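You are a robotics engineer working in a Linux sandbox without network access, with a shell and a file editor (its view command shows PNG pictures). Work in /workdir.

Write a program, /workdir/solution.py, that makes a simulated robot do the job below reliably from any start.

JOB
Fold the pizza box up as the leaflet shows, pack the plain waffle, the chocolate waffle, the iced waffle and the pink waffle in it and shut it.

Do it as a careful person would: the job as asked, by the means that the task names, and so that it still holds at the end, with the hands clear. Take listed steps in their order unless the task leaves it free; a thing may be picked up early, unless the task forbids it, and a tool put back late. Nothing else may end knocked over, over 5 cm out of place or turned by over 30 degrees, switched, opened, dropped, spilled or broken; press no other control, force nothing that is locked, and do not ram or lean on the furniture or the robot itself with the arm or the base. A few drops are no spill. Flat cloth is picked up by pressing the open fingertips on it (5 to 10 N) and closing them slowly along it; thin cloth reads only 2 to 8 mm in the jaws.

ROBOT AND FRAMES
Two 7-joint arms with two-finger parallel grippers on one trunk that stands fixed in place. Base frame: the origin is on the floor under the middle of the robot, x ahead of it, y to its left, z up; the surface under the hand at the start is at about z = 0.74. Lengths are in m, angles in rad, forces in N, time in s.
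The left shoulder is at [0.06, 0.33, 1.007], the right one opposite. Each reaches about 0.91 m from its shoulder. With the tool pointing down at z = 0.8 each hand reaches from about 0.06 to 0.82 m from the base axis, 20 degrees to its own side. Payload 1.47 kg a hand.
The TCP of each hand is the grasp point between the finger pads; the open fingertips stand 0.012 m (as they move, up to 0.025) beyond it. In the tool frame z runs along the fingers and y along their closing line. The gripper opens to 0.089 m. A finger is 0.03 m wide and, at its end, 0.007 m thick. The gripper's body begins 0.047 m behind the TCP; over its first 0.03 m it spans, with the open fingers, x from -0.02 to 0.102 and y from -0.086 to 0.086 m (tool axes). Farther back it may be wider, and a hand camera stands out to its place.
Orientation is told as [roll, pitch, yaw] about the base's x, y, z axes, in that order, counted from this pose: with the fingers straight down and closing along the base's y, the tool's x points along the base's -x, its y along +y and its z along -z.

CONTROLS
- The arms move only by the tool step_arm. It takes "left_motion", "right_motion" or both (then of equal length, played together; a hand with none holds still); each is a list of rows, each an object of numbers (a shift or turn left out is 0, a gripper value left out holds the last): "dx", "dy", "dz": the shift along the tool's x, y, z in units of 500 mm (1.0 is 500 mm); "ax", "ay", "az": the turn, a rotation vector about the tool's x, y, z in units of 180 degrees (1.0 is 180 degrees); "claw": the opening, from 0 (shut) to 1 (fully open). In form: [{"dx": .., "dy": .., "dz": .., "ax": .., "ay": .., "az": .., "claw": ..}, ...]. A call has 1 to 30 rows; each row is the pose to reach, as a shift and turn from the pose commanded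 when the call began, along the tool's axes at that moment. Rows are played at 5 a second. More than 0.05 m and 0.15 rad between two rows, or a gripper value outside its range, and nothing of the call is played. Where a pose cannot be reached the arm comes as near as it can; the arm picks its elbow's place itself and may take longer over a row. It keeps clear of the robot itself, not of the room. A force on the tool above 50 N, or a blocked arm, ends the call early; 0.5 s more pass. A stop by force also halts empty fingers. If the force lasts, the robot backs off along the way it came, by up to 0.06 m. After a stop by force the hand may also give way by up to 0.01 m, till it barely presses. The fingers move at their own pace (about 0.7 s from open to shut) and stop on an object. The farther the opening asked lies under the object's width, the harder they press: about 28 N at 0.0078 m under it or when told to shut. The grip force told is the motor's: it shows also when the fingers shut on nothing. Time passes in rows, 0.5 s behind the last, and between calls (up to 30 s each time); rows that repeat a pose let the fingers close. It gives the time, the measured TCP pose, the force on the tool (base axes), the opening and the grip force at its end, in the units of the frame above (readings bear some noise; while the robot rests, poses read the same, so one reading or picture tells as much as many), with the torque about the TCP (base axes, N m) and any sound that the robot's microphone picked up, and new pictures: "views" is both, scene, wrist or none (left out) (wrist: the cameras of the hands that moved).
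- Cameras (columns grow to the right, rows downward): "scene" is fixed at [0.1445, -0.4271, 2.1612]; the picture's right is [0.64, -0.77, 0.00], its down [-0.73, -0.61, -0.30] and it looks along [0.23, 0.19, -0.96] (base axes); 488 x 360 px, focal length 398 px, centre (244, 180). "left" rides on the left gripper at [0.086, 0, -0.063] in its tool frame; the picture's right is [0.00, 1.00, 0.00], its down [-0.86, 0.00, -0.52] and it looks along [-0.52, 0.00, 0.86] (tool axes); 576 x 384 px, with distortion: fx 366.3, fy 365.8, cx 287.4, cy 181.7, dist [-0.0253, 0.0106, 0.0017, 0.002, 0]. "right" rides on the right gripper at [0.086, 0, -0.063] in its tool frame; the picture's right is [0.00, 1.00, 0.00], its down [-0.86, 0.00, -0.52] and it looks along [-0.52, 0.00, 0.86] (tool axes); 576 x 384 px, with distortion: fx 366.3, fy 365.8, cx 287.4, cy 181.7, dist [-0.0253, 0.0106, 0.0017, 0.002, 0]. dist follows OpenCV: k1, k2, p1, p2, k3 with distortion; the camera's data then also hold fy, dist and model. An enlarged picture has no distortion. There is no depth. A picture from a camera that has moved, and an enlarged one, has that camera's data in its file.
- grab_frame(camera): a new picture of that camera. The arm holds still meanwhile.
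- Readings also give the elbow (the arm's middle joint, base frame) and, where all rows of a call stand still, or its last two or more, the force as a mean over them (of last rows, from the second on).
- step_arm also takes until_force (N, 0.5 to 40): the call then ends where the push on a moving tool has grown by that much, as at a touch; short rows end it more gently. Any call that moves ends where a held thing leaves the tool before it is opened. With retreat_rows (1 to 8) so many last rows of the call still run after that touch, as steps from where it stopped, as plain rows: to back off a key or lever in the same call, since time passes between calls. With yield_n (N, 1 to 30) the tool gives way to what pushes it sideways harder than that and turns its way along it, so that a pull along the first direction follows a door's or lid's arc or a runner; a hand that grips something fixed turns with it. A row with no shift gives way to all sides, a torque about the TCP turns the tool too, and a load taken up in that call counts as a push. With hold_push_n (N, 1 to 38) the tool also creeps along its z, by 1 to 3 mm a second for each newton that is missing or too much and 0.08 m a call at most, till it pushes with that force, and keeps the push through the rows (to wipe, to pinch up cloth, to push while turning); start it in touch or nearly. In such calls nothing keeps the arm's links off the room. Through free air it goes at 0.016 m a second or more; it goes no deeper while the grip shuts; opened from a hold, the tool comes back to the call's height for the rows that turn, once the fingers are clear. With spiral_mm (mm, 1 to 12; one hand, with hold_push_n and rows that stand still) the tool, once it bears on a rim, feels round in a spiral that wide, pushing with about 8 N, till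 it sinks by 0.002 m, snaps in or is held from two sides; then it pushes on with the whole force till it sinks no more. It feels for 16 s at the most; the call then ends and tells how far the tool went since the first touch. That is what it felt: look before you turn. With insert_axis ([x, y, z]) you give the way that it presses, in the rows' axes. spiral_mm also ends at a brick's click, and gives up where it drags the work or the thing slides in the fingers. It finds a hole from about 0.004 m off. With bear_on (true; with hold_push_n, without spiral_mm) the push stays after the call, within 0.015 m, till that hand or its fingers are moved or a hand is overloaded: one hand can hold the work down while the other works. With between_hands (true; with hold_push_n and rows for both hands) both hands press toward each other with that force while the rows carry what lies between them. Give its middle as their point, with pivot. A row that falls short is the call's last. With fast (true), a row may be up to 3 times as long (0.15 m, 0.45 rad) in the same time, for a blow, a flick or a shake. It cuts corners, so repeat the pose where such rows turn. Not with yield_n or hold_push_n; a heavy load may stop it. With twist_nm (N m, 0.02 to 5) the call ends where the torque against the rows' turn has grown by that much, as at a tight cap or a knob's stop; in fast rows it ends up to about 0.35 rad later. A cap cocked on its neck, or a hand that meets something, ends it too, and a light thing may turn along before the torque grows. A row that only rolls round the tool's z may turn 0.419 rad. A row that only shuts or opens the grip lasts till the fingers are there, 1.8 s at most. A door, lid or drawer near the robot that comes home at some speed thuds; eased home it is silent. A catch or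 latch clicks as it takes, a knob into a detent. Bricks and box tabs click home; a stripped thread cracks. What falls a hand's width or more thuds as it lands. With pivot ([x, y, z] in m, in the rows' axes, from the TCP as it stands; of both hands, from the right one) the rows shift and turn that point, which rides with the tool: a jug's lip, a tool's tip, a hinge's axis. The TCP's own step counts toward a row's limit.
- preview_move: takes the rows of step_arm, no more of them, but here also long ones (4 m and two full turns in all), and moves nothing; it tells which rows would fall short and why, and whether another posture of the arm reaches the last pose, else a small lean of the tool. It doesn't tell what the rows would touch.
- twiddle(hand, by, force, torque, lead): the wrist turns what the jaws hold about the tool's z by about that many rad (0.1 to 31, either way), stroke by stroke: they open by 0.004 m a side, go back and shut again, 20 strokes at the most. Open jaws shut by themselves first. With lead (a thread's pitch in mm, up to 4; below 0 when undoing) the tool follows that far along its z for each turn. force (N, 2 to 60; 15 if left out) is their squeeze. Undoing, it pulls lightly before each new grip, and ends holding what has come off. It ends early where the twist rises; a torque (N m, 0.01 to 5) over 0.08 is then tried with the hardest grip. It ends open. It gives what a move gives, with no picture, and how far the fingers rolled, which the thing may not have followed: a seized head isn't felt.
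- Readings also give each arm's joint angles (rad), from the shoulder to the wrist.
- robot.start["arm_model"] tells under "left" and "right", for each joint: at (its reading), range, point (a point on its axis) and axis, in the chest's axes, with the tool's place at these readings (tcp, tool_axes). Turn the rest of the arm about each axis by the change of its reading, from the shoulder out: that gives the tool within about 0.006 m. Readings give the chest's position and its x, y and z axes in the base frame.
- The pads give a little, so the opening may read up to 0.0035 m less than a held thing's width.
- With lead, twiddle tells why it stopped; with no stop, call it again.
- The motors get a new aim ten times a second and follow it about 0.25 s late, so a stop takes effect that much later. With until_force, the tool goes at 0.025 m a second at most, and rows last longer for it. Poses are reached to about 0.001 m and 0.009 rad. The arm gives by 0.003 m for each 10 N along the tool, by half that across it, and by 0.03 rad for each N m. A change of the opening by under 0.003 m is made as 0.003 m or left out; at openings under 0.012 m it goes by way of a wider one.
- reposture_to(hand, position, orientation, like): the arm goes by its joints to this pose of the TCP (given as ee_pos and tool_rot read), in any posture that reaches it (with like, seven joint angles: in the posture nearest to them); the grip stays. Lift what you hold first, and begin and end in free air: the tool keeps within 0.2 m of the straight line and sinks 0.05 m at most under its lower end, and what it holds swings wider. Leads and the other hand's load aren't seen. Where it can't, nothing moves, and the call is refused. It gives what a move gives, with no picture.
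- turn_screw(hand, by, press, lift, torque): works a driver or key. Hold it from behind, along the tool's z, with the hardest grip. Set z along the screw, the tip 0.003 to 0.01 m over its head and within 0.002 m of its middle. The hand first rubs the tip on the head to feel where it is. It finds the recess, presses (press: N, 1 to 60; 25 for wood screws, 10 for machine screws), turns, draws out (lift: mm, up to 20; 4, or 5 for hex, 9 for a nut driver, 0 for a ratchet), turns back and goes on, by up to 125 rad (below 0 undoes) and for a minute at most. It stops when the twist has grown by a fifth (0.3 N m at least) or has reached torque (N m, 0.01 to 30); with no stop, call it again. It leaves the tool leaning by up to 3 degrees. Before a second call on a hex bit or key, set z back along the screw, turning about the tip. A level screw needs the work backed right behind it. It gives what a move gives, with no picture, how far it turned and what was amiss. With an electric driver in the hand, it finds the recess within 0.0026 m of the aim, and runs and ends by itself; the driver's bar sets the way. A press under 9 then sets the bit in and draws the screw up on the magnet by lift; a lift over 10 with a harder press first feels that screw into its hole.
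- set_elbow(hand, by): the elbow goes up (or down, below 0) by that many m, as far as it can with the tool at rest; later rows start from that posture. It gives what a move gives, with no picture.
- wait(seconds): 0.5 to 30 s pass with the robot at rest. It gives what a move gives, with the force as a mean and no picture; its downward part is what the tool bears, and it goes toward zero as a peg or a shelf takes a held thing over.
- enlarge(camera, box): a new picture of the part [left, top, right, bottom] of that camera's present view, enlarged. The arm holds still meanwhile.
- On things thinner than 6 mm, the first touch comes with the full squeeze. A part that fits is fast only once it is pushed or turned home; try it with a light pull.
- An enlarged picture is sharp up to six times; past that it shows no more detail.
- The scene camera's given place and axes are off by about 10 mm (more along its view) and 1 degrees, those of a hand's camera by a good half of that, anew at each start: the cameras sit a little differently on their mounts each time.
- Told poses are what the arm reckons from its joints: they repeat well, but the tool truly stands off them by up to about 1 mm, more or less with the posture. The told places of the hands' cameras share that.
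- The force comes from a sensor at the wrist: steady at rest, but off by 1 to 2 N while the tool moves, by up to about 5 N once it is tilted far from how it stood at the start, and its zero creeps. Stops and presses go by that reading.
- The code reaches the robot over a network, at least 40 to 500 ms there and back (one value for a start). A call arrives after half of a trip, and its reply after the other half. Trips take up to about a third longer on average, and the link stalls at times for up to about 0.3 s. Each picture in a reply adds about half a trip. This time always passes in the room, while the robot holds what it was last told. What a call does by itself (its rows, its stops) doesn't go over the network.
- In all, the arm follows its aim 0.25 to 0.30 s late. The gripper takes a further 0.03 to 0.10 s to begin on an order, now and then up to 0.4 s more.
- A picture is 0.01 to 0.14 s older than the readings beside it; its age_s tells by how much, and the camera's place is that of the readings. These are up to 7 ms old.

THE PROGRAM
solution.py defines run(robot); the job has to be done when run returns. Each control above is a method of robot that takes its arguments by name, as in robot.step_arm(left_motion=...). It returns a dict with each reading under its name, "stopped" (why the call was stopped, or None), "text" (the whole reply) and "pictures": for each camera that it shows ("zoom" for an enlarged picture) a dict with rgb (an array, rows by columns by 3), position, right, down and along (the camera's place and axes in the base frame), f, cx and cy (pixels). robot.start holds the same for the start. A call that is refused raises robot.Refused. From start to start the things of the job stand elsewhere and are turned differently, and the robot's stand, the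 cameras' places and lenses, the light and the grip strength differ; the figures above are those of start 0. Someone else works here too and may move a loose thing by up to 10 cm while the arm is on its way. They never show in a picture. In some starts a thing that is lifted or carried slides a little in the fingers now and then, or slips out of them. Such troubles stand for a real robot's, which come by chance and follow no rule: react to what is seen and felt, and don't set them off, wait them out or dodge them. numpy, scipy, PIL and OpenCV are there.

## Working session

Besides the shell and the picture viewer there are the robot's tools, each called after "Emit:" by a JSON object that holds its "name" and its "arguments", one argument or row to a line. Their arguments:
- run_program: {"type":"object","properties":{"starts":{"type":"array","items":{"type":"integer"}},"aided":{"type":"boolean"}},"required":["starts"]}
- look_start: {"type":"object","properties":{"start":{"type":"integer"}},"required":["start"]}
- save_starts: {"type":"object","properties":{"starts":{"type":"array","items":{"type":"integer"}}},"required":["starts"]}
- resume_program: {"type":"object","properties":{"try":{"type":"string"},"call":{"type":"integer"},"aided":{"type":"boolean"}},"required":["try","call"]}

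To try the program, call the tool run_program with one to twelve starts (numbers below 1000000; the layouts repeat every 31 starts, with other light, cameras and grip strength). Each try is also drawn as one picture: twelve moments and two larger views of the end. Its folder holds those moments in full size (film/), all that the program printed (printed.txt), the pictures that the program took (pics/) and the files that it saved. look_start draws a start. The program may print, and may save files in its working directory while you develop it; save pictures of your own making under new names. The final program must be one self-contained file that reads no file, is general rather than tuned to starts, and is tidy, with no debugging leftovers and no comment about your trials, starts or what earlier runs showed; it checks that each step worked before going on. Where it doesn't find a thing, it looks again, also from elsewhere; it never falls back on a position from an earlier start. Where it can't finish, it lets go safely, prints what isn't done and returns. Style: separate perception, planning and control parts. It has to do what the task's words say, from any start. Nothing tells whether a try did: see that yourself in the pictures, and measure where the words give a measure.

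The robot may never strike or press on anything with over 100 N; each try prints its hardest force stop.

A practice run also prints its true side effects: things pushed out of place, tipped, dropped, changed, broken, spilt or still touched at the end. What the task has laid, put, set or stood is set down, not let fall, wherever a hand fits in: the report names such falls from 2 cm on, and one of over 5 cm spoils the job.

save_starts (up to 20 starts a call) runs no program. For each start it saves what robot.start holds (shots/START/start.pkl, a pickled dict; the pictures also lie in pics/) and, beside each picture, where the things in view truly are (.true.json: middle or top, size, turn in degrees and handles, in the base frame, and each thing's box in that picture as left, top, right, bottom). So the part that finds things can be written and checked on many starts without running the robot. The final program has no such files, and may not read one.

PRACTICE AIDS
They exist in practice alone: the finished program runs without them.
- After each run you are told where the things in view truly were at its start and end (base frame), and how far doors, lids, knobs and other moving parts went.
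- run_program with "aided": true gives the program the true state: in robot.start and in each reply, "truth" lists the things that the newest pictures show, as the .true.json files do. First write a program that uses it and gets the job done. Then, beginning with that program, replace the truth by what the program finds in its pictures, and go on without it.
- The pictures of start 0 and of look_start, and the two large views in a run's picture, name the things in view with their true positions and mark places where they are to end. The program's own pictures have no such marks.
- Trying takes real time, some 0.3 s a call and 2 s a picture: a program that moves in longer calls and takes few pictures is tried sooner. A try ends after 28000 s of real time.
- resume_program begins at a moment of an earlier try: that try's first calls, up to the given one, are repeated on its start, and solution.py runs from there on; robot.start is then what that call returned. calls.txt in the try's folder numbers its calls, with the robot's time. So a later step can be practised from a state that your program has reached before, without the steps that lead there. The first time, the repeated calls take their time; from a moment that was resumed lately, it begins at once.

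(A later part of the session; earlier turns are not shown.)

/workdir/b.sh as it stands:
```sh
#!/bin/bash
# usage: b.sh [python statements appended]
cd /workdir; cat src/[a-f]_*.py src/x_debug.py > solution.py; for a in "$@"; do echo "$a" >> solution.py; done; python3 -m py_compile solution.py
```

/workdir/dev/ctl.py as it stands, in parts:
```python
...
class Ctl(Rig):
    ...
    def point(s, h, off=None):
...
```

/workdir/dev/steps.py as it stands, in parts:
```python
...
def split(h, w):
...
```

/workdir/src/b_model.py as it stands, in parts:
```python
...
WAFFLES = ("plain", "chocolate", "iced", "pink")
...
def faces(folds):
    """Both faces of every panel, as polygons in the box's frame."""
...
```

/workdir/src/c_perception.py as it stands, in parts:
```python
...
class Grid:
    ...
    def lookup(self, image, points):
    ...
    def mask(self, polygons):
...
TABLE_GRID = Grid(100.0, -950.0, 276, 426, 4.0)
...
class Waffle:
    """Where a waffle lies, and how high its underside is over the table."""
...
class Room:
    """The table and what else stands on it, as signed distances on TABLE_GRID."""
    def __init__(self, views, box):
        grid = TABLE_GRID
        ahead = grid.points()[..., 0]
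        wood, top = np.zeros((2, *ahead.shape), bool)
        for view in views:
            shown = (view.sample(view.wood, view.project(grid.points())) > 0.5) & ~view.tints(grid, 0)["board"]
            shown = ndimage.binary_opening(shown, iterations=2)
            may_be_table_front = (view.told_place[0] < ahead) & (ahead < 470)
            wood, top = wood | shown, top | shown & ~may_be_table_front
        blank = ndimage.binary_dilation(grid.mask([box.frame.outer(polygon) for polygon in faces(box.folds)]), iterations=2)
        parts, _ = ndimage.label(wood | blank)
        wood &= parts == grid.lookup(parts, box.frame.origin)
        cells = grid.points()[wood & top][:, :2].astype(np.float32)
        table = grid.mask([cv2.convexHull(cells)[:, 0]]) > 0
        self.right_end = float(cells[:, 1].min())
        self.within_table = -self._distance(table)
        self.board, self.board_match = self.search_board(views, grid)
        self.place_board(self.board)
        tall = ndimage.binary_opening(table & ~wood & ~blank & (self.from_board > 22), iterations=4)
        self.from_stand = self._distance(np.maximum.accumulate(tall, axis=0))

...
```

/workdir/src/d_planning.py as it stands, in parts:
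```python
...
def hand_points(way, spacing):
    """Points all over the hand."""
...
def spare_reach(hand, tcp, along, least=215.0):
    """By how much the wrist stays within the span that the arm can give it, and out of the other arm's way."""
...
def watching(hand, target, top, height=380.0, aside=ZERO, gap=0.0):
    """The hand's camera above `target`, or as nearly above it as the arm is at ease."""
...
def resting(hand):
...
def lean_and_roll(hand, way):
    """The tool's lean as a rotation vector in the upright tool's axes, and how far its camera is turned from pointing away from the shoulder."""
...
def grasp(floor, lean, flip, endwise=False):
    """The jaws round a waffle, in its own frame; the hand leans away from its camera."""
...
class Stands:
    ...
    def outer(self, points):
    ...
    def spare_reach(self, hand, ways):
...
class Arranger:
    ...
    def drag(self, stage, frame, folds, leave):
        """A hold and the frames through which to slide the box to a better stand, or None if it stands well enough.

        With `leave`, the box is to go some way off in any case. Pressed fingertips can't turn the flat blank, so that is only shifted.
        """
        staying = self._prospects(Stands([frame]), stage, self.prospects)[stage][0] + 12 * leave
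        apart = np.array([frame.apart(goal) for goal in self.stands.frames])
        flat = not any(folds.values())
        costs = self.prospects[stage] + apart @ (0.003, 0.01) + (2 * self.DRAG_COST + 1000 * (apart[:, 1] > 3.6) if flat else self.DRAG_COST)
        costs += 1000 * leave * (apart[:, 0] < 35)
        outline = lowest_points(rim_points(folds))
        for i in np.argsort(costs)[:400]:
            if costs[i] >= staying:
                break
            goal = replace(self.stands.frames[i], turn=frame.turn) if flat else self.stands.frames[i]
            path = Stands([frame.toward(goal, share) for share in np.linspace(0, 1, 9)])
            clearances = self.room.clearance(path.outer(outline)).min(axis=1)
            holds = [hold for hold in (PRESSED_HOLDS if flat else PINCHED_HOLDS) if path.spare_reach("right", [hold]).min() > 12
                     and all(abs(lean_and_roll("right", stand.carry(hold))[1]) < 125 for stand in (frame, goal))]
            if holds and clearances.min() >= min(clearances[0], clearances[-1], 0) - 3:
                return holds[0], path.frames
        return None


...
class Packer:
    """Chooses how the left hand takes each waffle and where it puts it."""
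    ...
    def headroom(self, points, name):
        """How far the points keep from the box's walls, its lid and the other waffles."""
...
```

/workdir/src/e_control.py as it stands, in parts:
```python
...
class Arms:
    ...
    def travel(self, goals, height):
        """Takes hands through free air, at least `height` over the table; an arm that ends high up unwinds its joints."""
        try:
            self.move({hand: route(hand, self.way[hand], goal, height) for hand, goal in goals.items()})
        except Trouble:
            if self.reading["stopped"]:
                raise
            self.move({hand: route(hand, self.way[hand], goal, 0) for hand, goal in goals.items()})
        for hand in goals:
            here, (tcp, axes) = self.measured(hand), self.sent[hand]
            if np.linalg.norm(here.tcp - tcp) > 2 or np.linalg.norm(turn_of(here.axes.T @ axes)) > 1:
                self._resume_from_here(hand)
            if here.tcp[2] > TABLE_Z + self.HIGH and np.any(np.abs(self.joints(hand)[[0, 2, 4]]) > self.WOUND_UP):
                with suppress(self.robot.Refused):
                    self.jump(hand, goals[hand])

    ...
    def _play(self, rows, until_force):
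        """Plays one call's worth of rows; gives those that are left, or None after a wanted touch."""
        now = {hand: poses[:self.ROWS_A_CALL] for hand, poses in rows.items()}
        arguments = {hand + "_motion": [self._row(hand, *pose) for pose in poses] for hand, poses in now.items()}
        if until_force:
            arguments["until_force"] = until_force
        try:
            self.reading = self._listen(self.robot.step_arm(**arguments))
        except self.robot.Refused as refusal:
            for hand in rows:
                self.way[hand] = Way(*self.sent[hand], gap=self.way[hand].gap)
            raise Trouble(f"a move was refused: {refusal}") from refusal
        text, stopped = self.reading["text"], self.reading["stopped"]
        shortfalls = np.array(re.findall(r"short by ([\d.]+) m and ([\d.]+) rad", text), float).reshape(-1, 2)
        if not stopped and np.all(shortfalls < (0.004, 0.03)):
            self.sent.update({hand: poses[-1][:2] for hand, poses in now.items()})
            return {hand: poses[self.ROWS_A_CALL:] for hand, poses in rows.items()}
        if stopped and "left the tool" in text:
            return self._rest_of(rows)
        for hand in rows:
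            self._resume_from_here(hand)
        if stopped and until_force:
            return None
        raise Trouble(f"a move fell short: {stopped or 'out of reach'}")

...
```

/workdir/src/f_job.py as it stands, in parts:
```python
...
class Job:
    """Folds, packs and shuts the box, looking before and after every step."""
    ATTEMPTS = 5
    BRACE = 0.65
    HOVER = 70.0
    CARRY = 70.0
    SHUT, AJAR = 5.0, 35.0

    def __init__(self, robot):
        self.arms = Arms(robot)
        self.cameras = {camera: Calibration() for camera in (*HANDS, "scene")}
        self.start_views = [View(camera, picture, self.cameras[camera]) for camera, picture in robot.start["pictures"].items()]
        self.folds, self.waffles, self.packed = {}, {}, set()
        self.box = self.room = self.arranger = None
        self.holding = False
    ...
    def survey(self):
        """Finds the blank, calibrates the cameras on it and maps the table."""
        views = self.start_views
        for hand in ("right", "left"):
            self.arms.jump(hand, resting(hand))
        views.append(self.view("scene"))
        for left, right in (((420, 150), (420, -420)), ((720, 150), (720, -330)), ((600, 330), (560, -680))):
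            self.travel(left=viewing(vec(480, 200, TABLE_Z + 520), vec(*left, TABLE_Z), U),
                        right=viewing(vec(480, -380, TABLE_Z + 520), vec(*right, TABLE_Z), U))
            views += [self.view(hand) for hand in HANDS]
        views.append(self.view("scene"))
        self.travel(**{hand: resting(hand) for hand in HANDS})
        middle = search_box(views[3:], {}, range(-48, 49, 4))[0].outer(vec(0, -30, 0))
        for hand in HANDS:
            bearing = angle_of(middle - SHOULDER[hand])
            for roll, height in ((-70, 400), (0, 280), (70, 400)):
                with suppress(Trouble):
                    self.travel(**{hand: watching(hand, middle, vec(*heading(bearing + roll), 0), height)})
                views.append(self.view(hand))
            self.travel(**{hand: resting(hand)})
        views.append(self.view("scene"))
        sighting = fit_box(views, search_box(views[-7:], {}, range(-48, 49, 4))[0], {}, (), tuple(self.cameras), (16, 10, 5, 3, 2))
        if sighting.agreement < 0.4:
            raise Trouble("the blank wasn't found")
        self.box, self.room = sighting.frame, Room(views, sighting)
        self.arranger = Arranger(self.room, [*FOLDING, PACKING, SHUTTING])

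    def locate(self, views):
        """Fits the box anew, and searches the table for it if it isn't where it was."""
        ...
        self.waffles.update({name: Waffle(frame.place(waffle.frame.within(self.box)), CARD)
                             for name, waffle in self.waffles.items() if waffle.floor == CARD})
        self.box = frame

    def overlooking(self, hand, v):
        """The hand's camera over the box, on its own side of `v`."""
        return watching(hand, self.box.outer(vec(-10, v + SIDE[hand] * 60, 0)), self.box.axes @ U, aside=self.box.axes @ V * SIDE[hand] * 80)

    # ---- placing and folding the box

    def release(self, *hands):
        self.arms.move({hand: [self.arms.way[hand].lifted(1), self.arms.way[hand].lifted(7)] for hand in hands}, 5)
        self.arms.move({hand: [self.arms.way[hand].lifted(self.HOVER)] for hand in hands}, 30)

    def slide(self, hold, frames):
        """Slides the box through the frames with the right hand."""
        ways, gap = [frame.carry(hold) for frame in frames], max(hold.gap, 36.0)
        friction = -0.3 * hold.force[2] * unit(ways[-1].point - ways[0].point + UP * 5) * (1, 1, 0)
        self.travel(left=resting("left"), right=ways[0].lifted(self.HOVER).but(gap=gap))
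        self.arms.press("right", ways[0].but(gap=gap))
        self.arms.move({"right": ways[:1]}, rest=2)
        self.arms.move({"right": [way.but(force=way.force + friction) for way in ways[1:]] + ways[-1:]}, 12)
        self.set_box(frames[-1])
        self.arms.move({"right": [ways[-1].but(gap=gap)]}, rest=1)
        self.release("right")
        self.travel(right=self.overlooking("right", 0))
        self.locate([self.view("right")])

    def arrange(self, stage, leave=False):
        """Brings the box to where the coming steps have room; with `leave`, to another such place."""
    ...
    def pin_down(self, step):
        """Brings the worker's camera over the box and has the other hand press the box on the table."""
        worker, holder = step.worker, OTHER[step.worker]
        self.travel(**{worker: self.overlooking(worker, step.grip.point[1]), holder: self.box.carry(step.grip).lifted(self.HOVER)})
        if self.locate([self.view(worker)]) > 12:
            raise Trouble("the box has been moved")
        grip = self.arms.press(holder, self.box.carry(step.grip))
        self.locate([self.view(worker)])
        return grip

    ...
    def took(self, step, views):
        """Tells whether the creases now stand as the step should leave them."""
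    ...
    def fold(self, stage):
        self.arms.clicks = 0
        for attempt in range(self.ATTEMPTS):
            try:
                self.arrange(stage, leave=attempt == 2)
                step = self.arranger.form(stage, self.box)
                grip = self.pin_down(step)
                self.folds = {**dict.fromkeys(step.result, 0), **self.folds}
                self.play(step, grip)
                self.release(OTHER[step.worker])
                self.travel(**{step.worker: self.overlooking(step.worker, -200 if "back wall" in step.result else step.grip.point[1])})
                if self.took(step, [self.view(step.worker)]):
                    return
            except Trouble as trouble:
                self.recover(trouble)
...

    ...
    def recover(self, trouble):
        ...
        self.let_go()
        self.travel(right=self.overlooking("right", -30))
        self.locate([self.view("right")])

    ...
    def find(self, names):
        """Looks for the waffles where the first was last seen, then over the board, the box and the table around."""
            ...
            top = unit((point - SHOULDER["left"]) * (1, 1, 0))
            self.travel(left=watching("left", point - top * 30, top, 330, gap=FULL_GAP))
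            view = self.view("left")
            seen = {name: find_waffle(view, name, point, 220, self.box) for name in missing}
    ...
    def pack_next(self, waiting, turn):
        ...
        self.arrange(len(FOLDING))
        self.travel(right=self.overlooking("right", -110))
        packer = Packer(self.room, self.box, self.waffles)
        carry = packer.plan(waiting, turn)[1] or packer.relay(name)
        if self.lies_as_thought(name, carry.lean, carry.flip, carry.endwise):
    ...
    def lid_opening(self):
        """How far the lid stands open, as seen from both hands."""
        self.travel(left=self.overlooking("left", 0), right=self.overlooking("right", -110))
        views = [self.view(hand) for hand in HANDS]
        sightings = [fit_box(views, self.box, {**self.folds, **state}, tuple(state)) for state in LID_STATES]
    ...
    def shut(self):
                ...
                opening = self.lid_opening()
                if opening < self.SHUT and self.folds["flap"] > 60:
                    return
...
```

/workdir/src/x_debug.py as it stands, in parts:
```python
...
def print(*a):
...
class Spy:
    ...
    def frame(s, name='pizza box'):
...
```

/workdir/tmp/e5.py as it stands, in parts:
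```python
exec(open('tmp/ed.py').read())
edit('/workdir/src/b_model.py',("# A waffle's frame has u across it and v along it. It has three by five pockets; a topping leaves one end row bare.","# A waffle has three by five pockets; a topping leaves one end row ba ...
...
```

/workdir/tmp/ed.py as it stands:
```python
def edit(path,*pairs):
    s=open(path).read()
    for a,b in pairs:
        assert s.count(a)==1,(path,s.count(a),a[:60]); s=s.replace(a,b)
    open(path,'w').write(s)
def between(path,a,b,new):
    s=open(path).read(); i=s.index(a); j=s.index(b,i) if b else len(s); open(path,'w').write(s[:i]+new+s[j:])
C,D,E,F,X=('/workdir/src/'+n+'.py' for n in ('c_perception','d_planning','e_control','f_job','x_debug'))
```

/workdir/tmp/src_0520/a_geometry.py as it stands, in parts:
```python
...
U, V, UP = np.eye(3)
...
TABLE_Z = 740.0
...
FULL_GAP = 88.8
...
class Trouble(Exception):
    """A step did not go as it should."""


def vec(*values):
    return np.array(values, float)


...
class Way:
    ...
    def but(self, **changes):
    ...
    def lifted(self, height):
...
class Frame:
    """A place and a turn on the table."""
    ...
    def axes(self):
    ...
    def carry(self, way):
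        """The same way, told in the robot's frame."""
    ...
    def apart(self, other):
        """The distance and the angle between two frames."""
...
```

```bash
cd /workdir; for s in 1024 1038 1049 1053; do echo == $s; sed -n '/== 13/,$p' runs/076_start$s/log.txt | cut -c1-170 | grep -v 'fit left'; done
```

```text
== 1024
== 13 call 358 t=879 BW=28 FL=48
  opening 149.9 46 LID=2 fW=99 nW=97 FL=48
  #363 fit right [368.1 -82.6   7.1] agr 0.76 err [-0.1 -1.6  0.1] [27.4  3.  47.5]
  play shut form 0 margin [23.8]
    #365 [0. 0. 0.] [-1. -0.  0.] [-0.  0.  1.] [ 0.1  1.6 -0.1] fW=99 FL=48
    #367 [0. 0. 0.] [-0.  0.  1.] [-0. -0.  0.] [ 0.1  1.6 -0.1] LID=2 fW=99 FL=48
    #368 [0. 0. 0.] [-0. -0.  1.] [-0.  0.  0.] [ 0.1  1.6 -0.1] LID=9 fW=99 nW=97 FL=48
    #369 [-0. -1.  1.] [-1. -1.  2.] [-0. -0.  0.] [ 0.1  1.6 -0.1] BW=90 LID=59 FL=48
    #370 [0. 0. 0.] [-1. -0.  0.] [-0. -0.  3.] [ 0.3  2.6 -0.1] BW=90 LID=59 fW=99 nW=97 FL=48
    #371 [0. 0. 0.] [ 1. -0. -0.] [-0. -1.  3.] [ 0.3  2.6 -0.1] BW=90 LID=59 fW=99 nW=97 FL=48
    #372 [0. 0. 0.] [ 1. -1.  0.] [-0. -0.  1.] [ 0.4  3.6 -0.1] BW=90 LID=64 fW=99 nW=97 FL=48
    #373 [0. 0. 0.] [-0. -0.  1.] [ 1. -1.  0.] [ 0.4  3.6 -0.1] BW=90 LID=64 fW=99 nW=97 FL=48
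    #374 [0. 0. 0.] [-1. -0.  1.] [-0. -0.  1.] [ 0.4  3.6 -0.1] BW=90 LID=74 FL=48
    #375 [0. 0. 0.] [-0. -0.  1.] [-0. -1.  1.] [-0.5  4.7 -0.1] BW=87 LID=84 FL=90
    #376 [0. 0. 0.] [-0. -0.  1.] [ 0. -0.  1.] [-0.4  5.7 -0.1] BW=87 LID=93 FL=87
    #377 [0. 0. 0.] [-0. -0.  1.] [ 1. -0. -0.] [-0.4  5.7 -0.1] BW=87 LID=93 FL=87
    #378 [0. 0. 0.] [-0. -0.  1.] [ 1. -0. -0.] [-0.4  5.7 -0.1] BW=87 LID=93 fW=98 nW=96 FL=87
  opening 3.2 63 LID=93 fW=98 nW=96 FL=87
== 14 call 381 t=939 LID=93 fW=98 nW=96 FL=87
end 949.0 BW=87
== 1038
== 13 call 386 t=831 WT=84 IW=95 BW=28 FL=48
  slide [519.2 -41.5   0.1] [505. -60.   7.] pinch
  #396 fit right [504.3 -58.1   7.1] agr 0.72 err [-0.6  0.9  0.1]
  opening 154.7 42 WT=84 IW=95 fW=99 nW=96 FL=47
  #401 fit right [504.1 -57.6   7.1] agr 0.70 err [-0.7  1.5  0.1] [27.2 -1.7 43.3]
  play shut form 0 margin [13.]
    #403 [0. 0. 0.] [1. 0. 1.] [-1. -0.  0.] [ 0.7 -1.5 -0.1] WT=84 IW=95 nW=96 FL=47
    #405 [0. 0. 0.] [-1. -0.  0.] [1. 0. 1.] [ 0.7 -1.5 -0.1] WT=84 IW=95 fW=99 FL=47
    #406 [0. 0. 0.] [-2. -1.  0.] [1. 0. 1.] [ 0.2  2.6 -0.1] WT=84 IW=95 LID=6 fW=99 nW=96 FL=48
    #407 [ 0. -1.  1.] [-2.  0.  2.] [1. 0. 1.] [ 0.2  2.6 -0.1] WT=84 IW=95 BW=90 LID=60 FL=47
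    #408 [0. 0. 0.] [1. 0. 1.] [-2. -1.  2.] [ 0.2  2.6 -0.1] WT=84 BW=90 LID=59 fW=98 nW=96 FL=47
    #409 [0. 0. 0.] [ 1. -0.  1.] [-2. -0.  2.] [ 0.3  3.6 -0.1] WT=84 BW=90 LID=59 fW=98 nW=96 FL=47
    #410 [0. 0. 0.] [ 1. -0.  2.] [-1.  0.  0.] [ 0.3  3.6 -0.1] WT=84 IW=95 BW=90 LID=64 fW=98 nW=96 FL=47
    #411 [0. 0. 0.] [-1. -0.  0.] [ 1. -1.  1.] [ 0.3  3.6 -0.1] WT=84 IW=95 BW=90 LID=63 fW=98 nW=96 FL=47
    #412 [0. 0. 0.] [-1.  0.  0.] [ 1. -1.  1.] [ 0.3  3.6 -0.1] WT=84 IW=95 BW=90 LID=74 FL=47
    #413 [0. 0. 0.] [-2. -0.  0.] [ 1. -1.  2.] [ 0.4  4.6 -0.1] WT=84 IW=95 BW=87 LID=84 FL=90
    #414 [0. 0. 0.] [-2.  0.  0.] [ 1. -1.  1.] [ 0.6  5.6 -0.1] WT=84 IW=95 BW=87 LID=93 FL=87
    #415 [0. 0. 0.] [-1.  0.  0.] [ 0. -0.  0.] [ 0.6  5.6 -0.1] WT=84 IW=95 BW=87 LID=93 FL=87
    #416 [0. 0. 0.] [-1.  0.  0.] [ 0. -0.  0.] [ 0.6  5.6 -0.1] WT=84 IW=95 BW=87 LID=93 fW=98 nW=95 FL=87
  opening 3.8 88 WT=84 IW=95 LID=93 fW=98 nW=95 FL=87
== 14 call 419 t=905 WT=84 IW=95 LID=93 fW=98 nW=95 FL=87
end 912.8 BW=87
== 1049
== 13 call 398 t=881 BW=28 FL=48
  opening 152.5 40 fW=98 nW=96 FL=48
  #403 fit right [ 456.1 -159.6   -6.9] agr 0.73 err [ 1.1 -0.5  0.1] [27.8 -0.5 43.5]
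  play shut form 1 margin [8.]
    #405 [0. 0. 0.] [ 0. -1. -0.] [-0.  0. -0.] [-1.1  0.5 -0.1] FL=48
    #407 [0. 0. 0.] [-0. -0. -0.] [ 0. -0. -0.] [-1.1  0.5 -0.1] fW=98 FL=48
    #408 [0. 0. 0.] [ 0. -0. -0.] [ 0. -0.  0.] [-1.4  2.5 -0.1] LID=6 fW=98 nW=96 FL=48
    #409 [ 0. -1.  1.] [-0. -1.  1.] [ 0. -0.  0.] [-1.4  2.5 -0.1] BW=90 LID=60 FL=48
    #410 [0. 0. 0.] [ 0. -1. -0.] [-1. -1.  1.] [-1.4  2.5 -0.1] BW=90 LID=60 fW=98 nW=96 FL=48
    #411 [0. 0. 0.] [ 0. -0. -1.] [-1. -0.  1.] [-1.4  2.5 -0.1] BW=90 LID=60 fW=98 nW=96 FL=48
    #412 [0. 0. 0.] [ 0. -1.  0.] [-0. -0. -0.] [-1.5  3.4 -0.1] BW=90 LID=64 fW=98 nW=96 FL=48
    #413 [0. 0. 0.] [-0.  0. -0.] [ 0. -1.  0.] [-1.5  3.4 -0.1] BW=90 LID=64 nW=96 FL=48
    #414 [0. 0. 0.] [-0.  0. -0.] [ 1. -1.  1.] [-1.5  3.4 -0.1] BW=90 LID=74 FL=48
    #415 [0. 0. 0.] [-0.  0. -0.] [ 0. -1.  0.] [-1.7  5.4 -0.1] BW=87 LID=85 FL=90
    #416 [0. 0. 0.] [-0.  0. -0.] [ 0. -0.  0.] [-1.8  6.4 -0.1] BW=88 LID=94 FL=86
    #417 [0. 0. 0.] [-0.  0. -0.] [ 0. -0. -1.] [-1.8  6.4 -0.1] BW=88 LID=94 FL=86
    #418 [0. 0. 0.] [-0. -0. -1.] [ 0.  0. -1.] [-1.8  6.4 -0.1] BW=88 LID=94 fW=97 nW=95 FL=86
   #420 jump
  opening 3.2 88 LID=94 fW=97 nW=95 FL=86
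== 14 call 422 t=936 LID=94 fW=97 nW=95 FL=86
end 944.2 BW=88 LID=94 fW=97 nW=95
== 1053
== 13 call 348 t=756 BW=30 FL=48
  opening 151.1 43 BW=30 fW=98 nW=96 FL=48
  #353 fit right [436.1 -41.2   7.4] agr 0.74 err [0.2 0.8 0.4] [28.4  0.8 43.3]
  play shut form 0 margin [16.]
    #355 [0. 0. 0.] [0. 0. 2.] [-1.  1.  0.] [-0.2 -0.7 -0.4] nW=96 FL=48
    #357 [0. 0. 0.] [-1.  0.  1.] [0. 0. 2.] [-0.2 -0.7 -0.4] fW=98 FL=48
    #358 [0. 0. 0.] [-0. -0.  0.] [0. 0. 2.] [-0.2 -0.7 -0.4] LID=6 fW=98 nW=96 FL=48
    #359 [ 0. -1.  1.] [-1.  0.  3.] [0. 0. 2.] [-0.1  0.2 -0.4] BW=90 LID=60 FL=47
    #360 [0. 0. 0.] [0. 1. 2.] [-1. -1.  2.] [-0.1  0.2 -0.4] BW=90 LID=60 fW=98 nW=96 FL=47
    #361 [0. 0. 0.] [-0.  0. -0.] [-1. -0.  2.] [-0.1  0.2 -0.4] BW=90 LID=60 fW=98 nW=96 FL=47
    #362 [0. 0. 0.] [-0. -0.  1.] [-1.  0.  1.] [-0.1  0.2 -0.4] BW=90 LID=63 fW=98 nW=96 FL=47
    #363 [0. 0. 0.] [-1. -0.  0.] [-0.  0.  1.] [-0.1  0.2 -0.4] BW=90 LID=64 fW=98 FL=47
    #364 [0. 0. 0.] [-1.  0.  0.] [ 0. -0.  1.] [-0.1  0.2 -0.4] BW=90 LID=74 FL=47
    #365 [0. 0. 0.] [-1.  0.  1.] [-1. -0.  3.] [-0.6  4.3 -0.4] BW=87 LID=84 FL=90
    #366 [0. 0. 0.] [-1.  0.  0.] [-0.  0.  0.] [-0.4  5.3 -0.4] BW=87 LID=92 FL=87
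    #367 [0. 0. 0.] [-1.  0.  0.] [-0.  0.  0.] [-0.4  5.3 -0.4] BW=87 LID=92 FL=87
    #368 [0. 0. 0.] [-1.  0.  0.] [-0.  0.  0.] [-0.4  5.3 -0.4] BW=87 LID=92 fW=97 nW=95 FL=87
  opening 3.6 89 BW=87 LID=92 fW=97 nW=95 FL=87
== 14 call 371 t=809 BW=87 LID=92 fW=97 nW=95 FL=87
end 817.5 BW=87
```

```bash
cd /workdir; (python3 tmp/plan2.py $(seq 0 2 30) > tmp/p_a.txt 2>&1 &) ; python3 tmp/plan2.py $(seq 1 2 29) > tmp/p_b.txt 2>&1; sleep 20; cat tmp/p_a.txt tmp/p_b.txt | sort -n
```

```text
0 3s ->(521,-200,-25) 5 ->(441,-200,-14) 46 29 26' 14 ->(409,-20,35) 13 22 22 22 23 ->(377,-20,0) 22 22 22 16 | [5.5, 0.0] 0s
1 3s ->(525,-420,14) -2 ->(461,-320,-28) 5 12 ->(477,-260,14) 14' 19 3 ->(429,-140,0) 15 15 16 ->(397,-60,28) 4 ->(397,-100,7) 17 17 17 17 | [5.5, 0.0] 0s
2 3s 20 ->(481,-120,0) 16 45 22 28 ->(481,-20,14) 33 23 33 33 23 ->(481,-20,0) 19 45 45 10 | [5.5, 0.0] 0s
3 3s ->(549,-280,20) 15 20 ->(565,-260,21) 17 ->(517,-240,35) 13 13 13 13 ->(501,-120,21) 12'' 12 12' ->(501,-160,-14) 11' 13 13'' 6' | [5.5, 0.7] 0s
4 3s ->(537,-180,-15) 14 ->(425,-140,-14) 29 20 20 16 ->(441,-20,21) 14 18 18 18 18 ->(425,-20,7) 20 22 22 19 | [5.5, 0.0] 0s
5 3s ->(557,-220,-5) 19 17 29 ->(541,-20,0) 13 13 13 13 13 13 13 13 13 13 13 | [44.9, 42.8] 0s 38L 20W 20L 0W
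6 3s ->(549,-300,-3) 10 34 27' ->(501,-260,28) 13' 9 13 13 ->(501,-160,7) 3''' 6 4' 3'' ->(517,-180,-28) 24 24''''' 2' | [7.3, 1.7] 0s
7 3s 50 ->(473,-20,14) 12 29 29 29 29 29 29 29 15 ->(473,-20,0) 29 29 29 29 | [5.5, 0.0] 0s
8 3s ->(561,-160,-7) 24 ->(465,-200,-7) 28 28 25' 32 ->(417,-40,35) 13 13 13 13 20 ->(417,-60,7) 24 24 24 24 | [5.5, 0.0] 0s
9 3s ->(545,-240,5) 15 30 48 ->(513,0,14) 29 29 29 18 29 29 29 8 29 29 29 | [84.2, 80.0] 0s 45L 20L 45L 20L
10 3s ->(533,-140,3) 19 16 29 28' 15 31 45 ->(533,-40,0) 29 34 11 36 34 36 10 | [5.5, 0.0] 0s
11 3s 17 ->(505,-160,14) 44 35 15 51 22 55 ->(473,-20,14) 29 29 15 16 29 29 10 | [5.5, 0.0] 0s
12 3s 19 ->(469,-120,-7) 29 29 16 16 ->(469,0,14) 29 29 29 29 14 13' 29 29 17 | [5.5, 0.0] 0s
13 3s 12 ->(517,-140,14) 29 29 16 29 29 29 ->(533,-20,0) 16 16 10 16 16 16 16 | [44.2, 40.0] 0s 30L 0W 20L 0W
14 3s 20 ->(517,-220,14) 16 12 24' 19 35 46 ->(469,-120,14) 19' 19 18 19 19 19 15' | [5.5, 0.0] 0s
15 3s ->(533,-180,4) 9 28 45 12' 16 27 45 ->(533,-40,0) 24 24 11 24 24 24 ->(533,-20,-21) -4 | [5.5, 0.0] 0s
16 3s 60 ->(469,-40,14) 12 24 24 29 19 29 29 29 10 29 29 29 29 | [5.5, 1.3] 0s
17 3s ->(461,-140,-21) -19 ->(381,-140,-28) 18 ->(445,-180,0) 8 11' 15 ->(509,-80,-14) 19 ->(413,-80,-7) 19 33 20 ->(333,100,35) 6 ->(413,-120,-7) 28 64 34 19 | [5.5, 0.0] 0s
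18 3s ->(573,-220,-14) 26 ->(525,-220,14) 32 19 21' 11 43 45 ->(493,-100,7) 13' 13 3 13 13 13 10' | [5.5, 0.0] 0s
19 3s ->(553,-240,-13) 10 16 16 ->(521,-220,14) 16' 24 29 29 ->(505,-20,7) 12 12 12 12 12 12 12 | [5.8, 3.0] 0s
20 3s ->(541,-220,2) 4 ->(445,-200,-14) 32 29 23' 22 ->(445,-20,21) 15 15 15 15 15 ->(429,-40,7) 23 23 23 23 | [5.5, 0.7] 0s
21 3s 3 37 65 63' 33 ->(517,0,7) 64 32 59 31 30 41 31 64 10 | [5.5, 0.0] 0s
22 3s 1 ->(469,-20,14) 15 29 29 29 29 29 29 29 11 4' 29 29 29 | [5.5, 0.0] 0s
23 3s ->(517,-140,22) 13 ->(453,-160,0) 49 27 21 16 ->(469,-40,14) 17 17 17 17 10 ->(421,-120,14) 29 29 29 15 | [5.5, 0.0] 0s
24 3s 12 ->(501,-60,0) 18 69 36 32 26 51 36 68 ->(453,80,14) 18 16 20 20 12 | [5.5, 0.0] 0s
25 3s 9 ->(525,-140,21) 20 29 28 29 29 29 ->(541,-20,0) 21 15 18 21 15 21 4 | [5.5, 0.0] 0s
26 3s ->(553,-260,16) 18 ->(505,-260,-7) 16 30 ->(489,-260,21) 37' 15 36 31 ->(489,-120,-14) 16 16 ->(537,-120,0) 5 ->(521,-160,-28) 12' 26 19''' 14' | [5.6, 1.3] 0s
27 3s ->(521,-280,7) -13 ->(409,-360,7) 20 ->(505,-240,7) 8 6' 4 7 ->(425,-140,0) 15 17 24 ->(457,-120,14) 7 ->(457,-160,-14) 24 28 18 10' | [5.5, 0.0] 0s
28 3s ->(597,-200,0) 32 ->(517,-200,7) 24 24 21' 22 16 29 ->(533,-80,0) 16' 16 9 16 16 16 4' | [5.5, 1.3] 0s
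29 3s 23 ->(521,-160,21) 15 21 20 29 29 29 ->(505,-20,21) 13 13 13 ->(521,-80,0) 24 24 24 24' | [5.7, 5.7] 0s
30 3s ->(549,-200,1) 18 ->(453,-160,0) 40 27 21 22 ->(437,-20,28) 21 21 21 21 24 ->(421,-40,7) 18 18 18 18 | [5.5, 0.2] 0s
```

```bash
cd /workdir; grep -v 'fit \|    #' runs/076_start1050/log.txt | cut -c1-200 | head -90
```

```text
   #22 jump
== 0 call 30 t=52 
  slide [ 425.8 -230.3    6.5] [ 497.  -240.     6.5] press
  #34 press right 20 -> 14.6 dz -1.0 [-3.4 -0.4 17.6]
   #38 note: stopped in row 6 (right hand): the held thing left the tool; the commanded pose is now the measured one
  #47 press left 28 -> 24.6 dz -0.5 [-1.3  2.3 27.6]
  play near side form 0 margin [3.4]
   #51 note: stopped in row 6 (right hand): the force on the tool passed its limit at 50 N (the readings are from after the stop); the commanded pose is now the measured one
!! trying again: a move fell short: stopped in row 6 (right hand): the force on the tool passed its limit at 50 N (the readings are from after the stop); the commanded pose is now the measured one
  #62 press left 28 -> 27.2 dz -0.5 [-0.1  1.5 28.7]
  play near side form 0 margin [3.4]
  took near side True | nF=-39 nB=-39
== 1 call 76 t=159 nF=-39 nB=-39
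  slide [ 493.1 -235.9    8.8] [ 433. -300.  -28.] pinch
  #91 press left 28 -> 29.2 dz -0.6 [ 0.6  0.1 29.3]
  play far side form 0 margin [25.2]
  took far side True | fF=-40 nF=-39 fB=-40 nB=-39
== 2 call 105 t=230 fF=-40 nF=-39 fB=-40 nB=-39
  #110 press right 22 -> 16.8 dz -0.2 [-1.9 -0.7 20.1]
  play near front ear form 1 margin [18.]
  took near front ear True | nF=83 fB=-40 nB=-39
== 3 call 122 t=264 nF=83 fB=-40 nB=-39
  slide [ 432.9 -300.5  -28.4] [ 433. -260.   21.] pinch
  #137 press right 22 -> 19.0 dz -0.3 [-0.6  0.5 20.4]
  play far front ear form 0 margin [24.]
  took far front ear True | nF=83 fB=-40 nB=-39
== 4 call 149 t=325 nF=83 fB=-40 nB=-39
  #154 press right 31 -> 24.3 dz -0.5 [-0.8  0.1 26.8]
  play front wall form 0 margin [21.8]
   #168 note: heard: click, click
  took front wall True | fB=-40 nB=-39
== 5 call 173 t=390 fB=-40 nB=-39
  #178 press left 22 -> 21.3 dz -0.2 [ 0.   1.4 23.1]
  play near back ear form 0 margin [16.8]
  took near back ear True | fB=-40
== 6 call 187 t=418 fB=-40
  slide [ 431.4 -260.4   21. ] [ 353. -120.   35.] pinch
  #202 press left 22 -> 20.9 dz 0.1 [-1.1  1.  22.1]
  play far back ear form 0 margin [12.]
  took far back ear True | 
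== 7 call 211 t=472 
  #216 press left 25 -> 25.9 dz -0.1 [-0.8 -1.1 24.6]
  play flap form 0 margin [12.]
  took flap True | FL=36
== 8 call 229 t=511 FL=36
  #234 press left 18 -> 15.4 dz -0.1 [-1.6  0.6 16.6]
  play back wall form 0 margin [12.]
  took back wall True | BW=2
== 9 call 246 t=550 BW=2
  #251 press left 27 -> 27.4 dz 0.0 [-0.7 -1.2 27.7]
  play near wing form 0 margin [12.]
  took near wing True | LID=2 nW=97 FL=47
== 10 call 265 t=593 LID=2 nW=97 FL=47
  slide [ 351.8 -122.    35. ] [ 401. -220.   14.] pinch
   #267 jump
  slide [ 398.4 -220.1   14.3] [ 465. -160.  -14.] pinch
  #291 press left 27 -> 25.1 dz -0.6 [-0.6  1.3 26.1]
  play far wing form 0 margin [20.]
  took far wing True | LID=2 fW=98 nW=97 FL=47
== 11 call 305 t=686 LID=2 fW=98 nW=97 FL=47
  #310 press left 18 -> 16.5 dz -0.1 [-0.5  1.  18.3]
  play lid form 0 margin [28.]
  took lid True | BW=27
== 12 call 322 t=722 BW=27
  #326 spot plain [555. 193. 113.] 8.0 in box [  5.4 368.2] err [-0.4 -0.9  0. ] [0.554, 0.193, 0.757] 0
  #326 spot chocolate [585. 111. 109.] 8.0 in box [ 54.2 295.8] err [0. 0. 1.] [0.585, 0.111, 0.757] 0
  #326 spot iced [438. 150. 106.] 8.0 in box [-97.9 298.4] err [-0.3 -1.   0. ] [0.437, 0.15, 0.757] 0
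  #326 spot pink [468.  67. 112.] 8.0 in box [-48.9 225. ] err [-0.4 -0.9  0. ] [0.467, 0.067, 0.757] 0
!! trying again: the hand can't get at the plain waffle
  #333 spot plain [555. 193. 113.] 8.0 in box [  5.9 368.2] err [-0.4 -0.9  0. ] [0.554, 0.193, 0.757] 0
  #333 spot chocolate [585. 111. 108.] 8.0 in box [ 54.6 295.7] err [0. 0. 0.] [0.585, 0.111, 0.757] 0
  #333 spot iced [437. 150. 106.] 8.0 in box [-98.4 298.2] err [0. 0. 0.] [0.437, 0.15, 0.757] 0
  #333 spot pink [468.  67. 113.] 8.0 in box [-48.5 225. ] err [-0.4 -0.9  1. ] [0.467, 0.067, 0.757] 0
!! trying again: the hand can't get at the plain waffle
  #340 spot plain [555. 193. 113.] 8.0 in box [  5.7 367.9] err [-0.4 -0.9  0. ] [0.554, 0.193, 0.757] 0
  #340 spot chocolate [585. 111. 109.] 8.0 in box [ 54.4 295.4] err [0. 0. 1.] [0.585, 0.111, 0.757] 0
  #340 spot iced [438. 150. 106.] 8.0 in box [-97.7 298.2] err [-0.3 -1.   0. ] [0.437, 0.15, 0.757] 0
  #340 spot pink [469.  68. 113.] 8.0 in box [-48.  225.9] err [ 0.2 -2.2  1. ] [0.467, 0.067, 0.757] 0
!! trying again: the hand can't get at the plain waffle
  #347 spot plain [555. 193. 113.] 8.0 in box [  6.3 368. ] err [-0.4 -0.9  0. ] [0.554, 0.193, 0.757] 0
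  #347 spot chocolate [585. 111. 109.] 8.0 in box [ 55.  295.5] err [0. 0. 1.] [0.585, 0.111, 0.757] 0
  #347 spot iced [438. 150. 106.] 8.0 in box [-97.  298.4] err [-0.3 -1.   0. ] [0.437, 0.15, 0.757] 0
  #347 spot pink [469.  68. 112.] 8.0 in box [-47.4 226.2] err [ 0.2 -2.2  0. ] [0.467, 0.067, 0.757] 0
!! trying again: the hand can't get at the plain waffle
  #354 spot plain [555. 193. 113.] 8.0 in box [  5.7 368.5] err [-0.4 -0.9  0. ] [0.554, 0.193, 0.757] 0
  #354 spot chocolate [585. 111. 108.] 8.0 in box [ 54.4 296. ] err [0. 0. 0.] [0.585, 0.111, 0.757] 0
  #354 spot iced [438. 150. 106.] 8.0 in box [-97.6 298.8] err [-0.3 -1.   0. ] [0.437, 0.15, 0.757] 0
  #354 spot pink [468.  68. 113.] 8.0 in box [-49.  226.3] err [ 0.6 -1.3  1. ] [0.467, 0.067, 0.757] 0
!! trying again: the hand can't get at the plain waffle
  #361 spot plain [555. 193. 113.] 8.0 in box [  6.3 367.7] err [-0.4 -0.9  0. ] [0.554, 0.193, 0.757] 0
```

```bash
cd /workdir; cat > tmp/g1.py <<'E'
exec(open('tmp/lib.py').read())
def load_state(path):
    st=pickle.load(open(path,'rb')); r=Room.__new__(Room); r.__dict__.update(st['room']); r.board=Frame(*st['board']); return st,r
if __name__=='__main__':
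    st,r=load_state('runs/076_start1050/state_12.pkl'); box=Frame(*st['box'])
    W={'plain':Waffle(Frame(555,193,113),8),'chocolate':Waffle(Frame(585,111,109),8),'iced':Waffle(Frame(438,150,106),8),'pink':Waffle(Frame(468,67,112),8)}
    P=Packer(r,box,W); print(st['board'])
    for lean in (0,10,20,30):
      for flip in (1,-1):
        way=W['plain'].frame.carry(grasp(8,lean,flip,False)); pts=hand_points(way.but(gap=66),13); pts=pts[pts[:,2]<TABLE_Z+260]
        print(lean,flip,[spare_reach('left',way.tcp+UP*h,way.axes[:,2]) for h in (0,80)],lean_and_roll('left',way)[1],P.headroom(pts,'plain'),(TABLE_GRID.lookup(r.from_stand,pts)+.45*(pts[:,2]-TABLE_Z)).min()-10)
    im=np.zeros((*r.from_stand.shape,3),'u1'); im[r.within_table>0]=(60,80,140); im[r.from_board<0]=(120,120,120); im[r.from_stand<0]=(255,255,255)
    im=cv2.resize(im[::-1,::-1],None,fx=2,fy=2,interpolation=0); sc=cv2.imread(sorted(glob.glob('runs/076_start1050/pics/*scene.png'))[-1]); sc=cv2.resize(sc,(748,552))
    cv2.imwrite('tmp/a.png',np.hstack([im,sc]))
E
python3 tmp/g1.py
```

```text
[508. 130. 112.]
0 1 [np.float64(202.1472150274643), np.float64(192.27970170695602)] -141.5296317718114 14.330396177872835 -23.507555657404204
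0 -1 [np.float64(202.1472150274643), np.float64(192.27970170695602)] 38.47036822818859 14.330396177872835 -23.507555657404204
10 1 [np.float64(166.0046764842104), np.float64(155.35827807683955)] -141.5971986761399 14.2672110387157 -22.723524826670634
10 -1 [np.float64(189.6974443384196), np.float64(198.16844106249732)] 38.53813628346802 14.273001397700476 -23.530988852821878
20 1 [np.float64(128.46127815868624), np.float64(118.44175600124129)] -141.662521186716 14.238798232960441 -22.010182766825455
20 -1 [np.float64(160.71224087538286), np.float64(166.0933455710188)] 38.60403798695327 14.250203013802114 -23.60057643328981
30 1 [np.float64(90.82512805145382), np.float64(82.58939220479465)] -141.72364113015823 14.246021069332123 -23.71420401538841
30 -1 [np.float64(137.31132463274423), np.float64(137.90121754409063)] 38.66604531068282 14.262693743536047 -21.38920401538843
```

View /workdir/tmp/a.png

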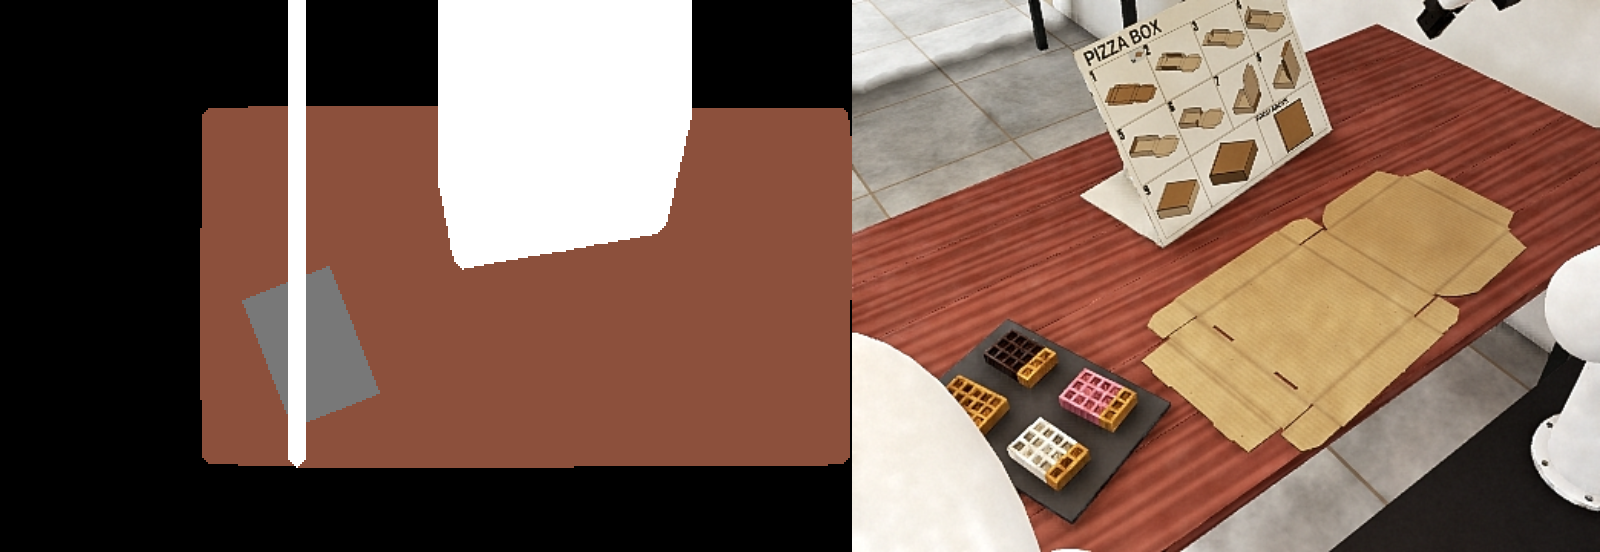

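```bash
cd /workdir; cat > tmp/g2.py <<'E'
exec(open('tmp/g1.py').read().split('if __name__')[0])
ims=[]
for f in sorted(glob.glob('runs/07[3-6]*/state_0.pkl'))[-36:]:
    st,r=load_state(f)
    im=np.zeros((*r.from_stand.shape,3),'u1'); im[r.within_table>0]=(60,80,140); im[r.from_board<0]=(120,120,120); im[r.from_stand<0]=(255,255,255)
    im[TABLE_GRID.mask([Frame(*st['box']).outer(p) for p in faces({})])>0]=(90,170,200)
    im=np.ascontiguousarray(cv2.resize(im[::-1,::-1],None,fx=.6,fy=.6,interpolation=cv2.INTER_AREA)); cv2.putText(im,f.split('/')[1],(2,160),0,.4,(0,255,0)); ims.append(im)
while len(ims)%6: ims.append(ims[0]*0)
cv2.imwrite('tmp/a.png',np.vstack([np.hstack(ims[i:i+6]) for i in range(0,len(ims),6)]))
E
python3 tmp/g2.py
```

```text
(no output)
```

View /workdir/tmp/a.png

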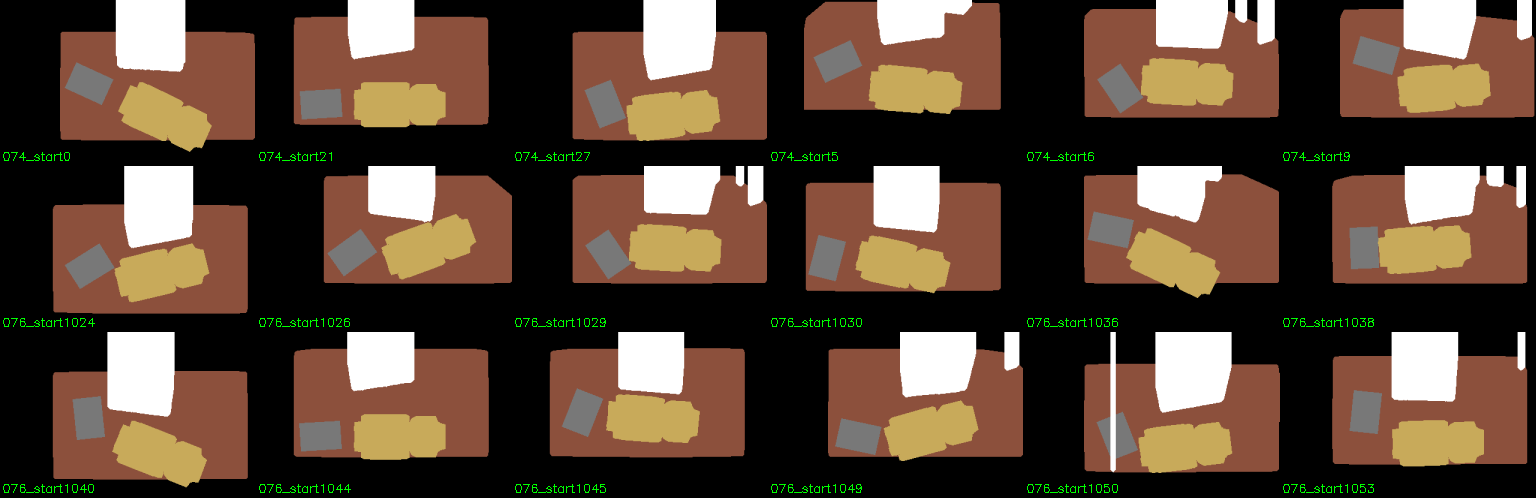

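```bash
cd /workdir; cp -r src tmp/src_0630; grep -h "trying again\|not done" runs/0[67]*/log.txt | cut -c1-110 | sed 's/row [0-9]*/row N/' | sort | uniq -c | sort -rn | head -30
cat > tmp/e6.py <<'E'
exec(open('tmp/ed.py').read())
A='/workdir/src/a_geometry.py'
edit(A,('''    """A step did not go as it should."""
''','''    """A step did not go as it should."""


class Shortfall(Trouble):
    """An arm could not reach its aim, though nothing stopped it."""
'''))
edit(C,('''        tall = ndimage.binary_opening(table & ~wood & ~blank & (self.from_board > 22), iterations=4)
        self.from_stand''','''        patches, _ = ndimage.label(ndimage.binary_opening(
            table & ~wood & ~blank & (self.from_board > 22) & (ahead > cells[:, 0].min() + 150), iterations=4))
        tall = (patches > 0) & (np.bincount(patches.ravel())[patches] > (120 / grid.cell) ** 2)
        self.from_stand'''))
edit(E,('''        except Trouble:
            if self.reading["stopped"]:
                raise
            self.move''','''        except Shortfall:
            self.move'''),
('''            raise Trouble(f"a move was refused: {refusal}") from refusal''','''            raise Shortfall(f"a move was refused: {refusal}") from refusal'''),
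('''        if stopped and until_force:
            return None
        raise Trouble(f"a move fell short: {stopped or 'out of reach'}")''','''        if not stopped:
            raise Shortfall("a pose is out of reach")
        if not until_force:
            raise Trouble(f"a move was {stopped}")
        return None'''))
edit(F,('ATTEMPTS = 5','ATTEMPTS = 6'),('SHUT, AJAR = 5.0, 35.0','SHUT, AJAR = 6.0, 35.0'),
('''                with suppress(Trouble):
                    self.travel(**{hand: watching(hand, middle''','''                with suppress(Shortfall):
                    self.travel(**{hand: watching(hand, middle'''),
('''    # ---- placing and folding the box
''','''    def overlook(self, hand, v):
        """A view from over the box, or from as near to there as the arm gets."""
        with suppress(Shortfall):
            self.travel(**{hand: self.overlooking(hand, v)})
        return self.view(hand)

    # ---- placing and folding the box
'''),
('''        self.travel(right=self.overlooking("right", 0))
        self.locate([self.view("right")])

    def arrange''','''        self.locate([self.overlook("right", 0)])

    def arrange'''),
('''        self.travel(**{worker: self.overlooking(worker, step.grip.point[1]), holder: self.box.carry(step.grip).lifted(self.HOVER)})
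        if self.locate([self.view(worker)]) > 12:''','''        hover = self.box.carry(step.grip).lifted(self.HOVER)
        try:
            self.travel(**{worker: self.overlooking(worker, step.grip.point[1]), holder: hover})
            view = self.view(worker)
        except Shortfall:
            self.travel(**{worker: resting(worker), holder: hover})
            view = self.overlook(worker, step.grip.point[1])
        if self.locate([view]) > 12:'''),
('leave=attempt == 2','leave=attempt in (2, 4)'),
('''                self.travel(**{step.worker: self.overlooking(step.worker, -200 if "back wall" in step.result else step.grip.point[1])})
                if self.took(step, [self.view(step.worker)]):''','''                if self.took(step, [self.overlook(step.worker, -200 if "back wall" in step.result else step.grip.point[1])]):'''),
('''        self.travel(right=self.overlooking("right", -30))
        self.locate([self.view("right")])''','''        self.locate([self.overlook("right", -30)])'''),
('''        self.travel(right=self.overlooking("right", -110))
        packer =''','''        self.locate([self.overlook("right", -110)])
        packer ='''),
('''        self.travel(right=self.overlooking("right", -110))
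        self.locate([self.view("right")])
        self.find(WAFFLES)''','''        self.locate([self.overlook("right", -110)])
        self.find(WAFFLES)'''),
('''            self.travel(left=watching("left", point - top * 30, top, 330, gap=FULL_GAP))
''','''            with suppress(Shortfall):
                self.travel(left=watching("left", point - top * 30, top, 330, gap=FULL_GAP))
'''),
('''        self.travel(left=self.overlooking("left", 0), right=self.overlooking("right", -110))
''','''        with suppress(Shortfall):
            self.travel(left=self.overlooking("left", 0), right=self.overlooking("right", -110))
'''),
('self.folds["flap"] > 60','self.folds["flap"] > 50'))
edit(D,('costs += 1000 * leave * (apart[:, 0] < 35)','costs += 1000 * leave * (apart[:, 0] < 45)'))
E
python3 tmp/e6.py; ./b.sh; grep -h "note: stopped" runs/07*/log.txt | cut -d: -f2,3 | sed 's/[0-9]\+/N/g' | cut -c1-100| sort | uniq -c | sort -rn | head
```

```text
     35 !! trying again: a move fell short: stopped in row N (left hand): the arm was blocked; the commanded pose is 
     20 !! trying again: the hand can't get at the plain waffle
     16 !! trying again: the pink waffle isn't where it was
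     11 !! trying again: a move fell short: out of reach
      7 !! not done: the near wing won't fold
      5 !! trying again: the front wall has slipped off the finger
      4 !! trying again: the pink waffle isn't in the fingers
      4 !! trying again: the iced waffle isn't in the fingers
      4 !! trying again: the edge of the front wall slipped off the finger
      4 !! not done: not all the waffles are packed
      3 !! trying again: a move fell short: stopped in row N (right hand): the force on the tool passed its limit at 5
      3 !! trying again: a move fell short: stopped in row N (left hand): the arm was blocked; the commanded pose is n
      2 !! trying again: a move fell short: stopped in row N (right hand): the force on the tool passed its limit at 
      2 !! not done: the near side won't fold
      2 !! not done: the front wall won't fold
      2 !! not done: a move fell short: out of reach
      1 !! trying again: the plain waffle isn't in the fingers
      1 !! trying again: the iced waffle isn't where it was
      1 !! trying again: the edge of the near side slipped off the finger
      1 !! trying again: a move fell short: stopped in row N (right hand): the force on the tool passed its limit at 6
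      1 !! trying again: a finger met something beside the plain waffle
      1 !! not done: the pink waffle isn't to be seen
      1 !! not done: the near front ear won't fold
      1 !! not done: the lid won't shut
      1 !! not done: the lid won't fold
      1 !! not done: the iced waffle isn't to be seen
      1 !! not done: the far front ear won't fold
      1 !! not done: the chocolate waffle isn't to be seen
     11  stopped in row N (left hand): the held thing left the tool; the commanded pose is now the measured 
     10  stopped in row N (right hand): the held thing left the tool; the commanded pose is now the measured
      7  stopped in row N (left hand): the arm was blocked; the commanded pose is now the measured one
      5  stopped in row N (right hand): the force on the tool passed its limit at N N (the readings are from
      3  stopped in row N (left hand): the arm was blocked (hand on something outside); the commanded pose i
```

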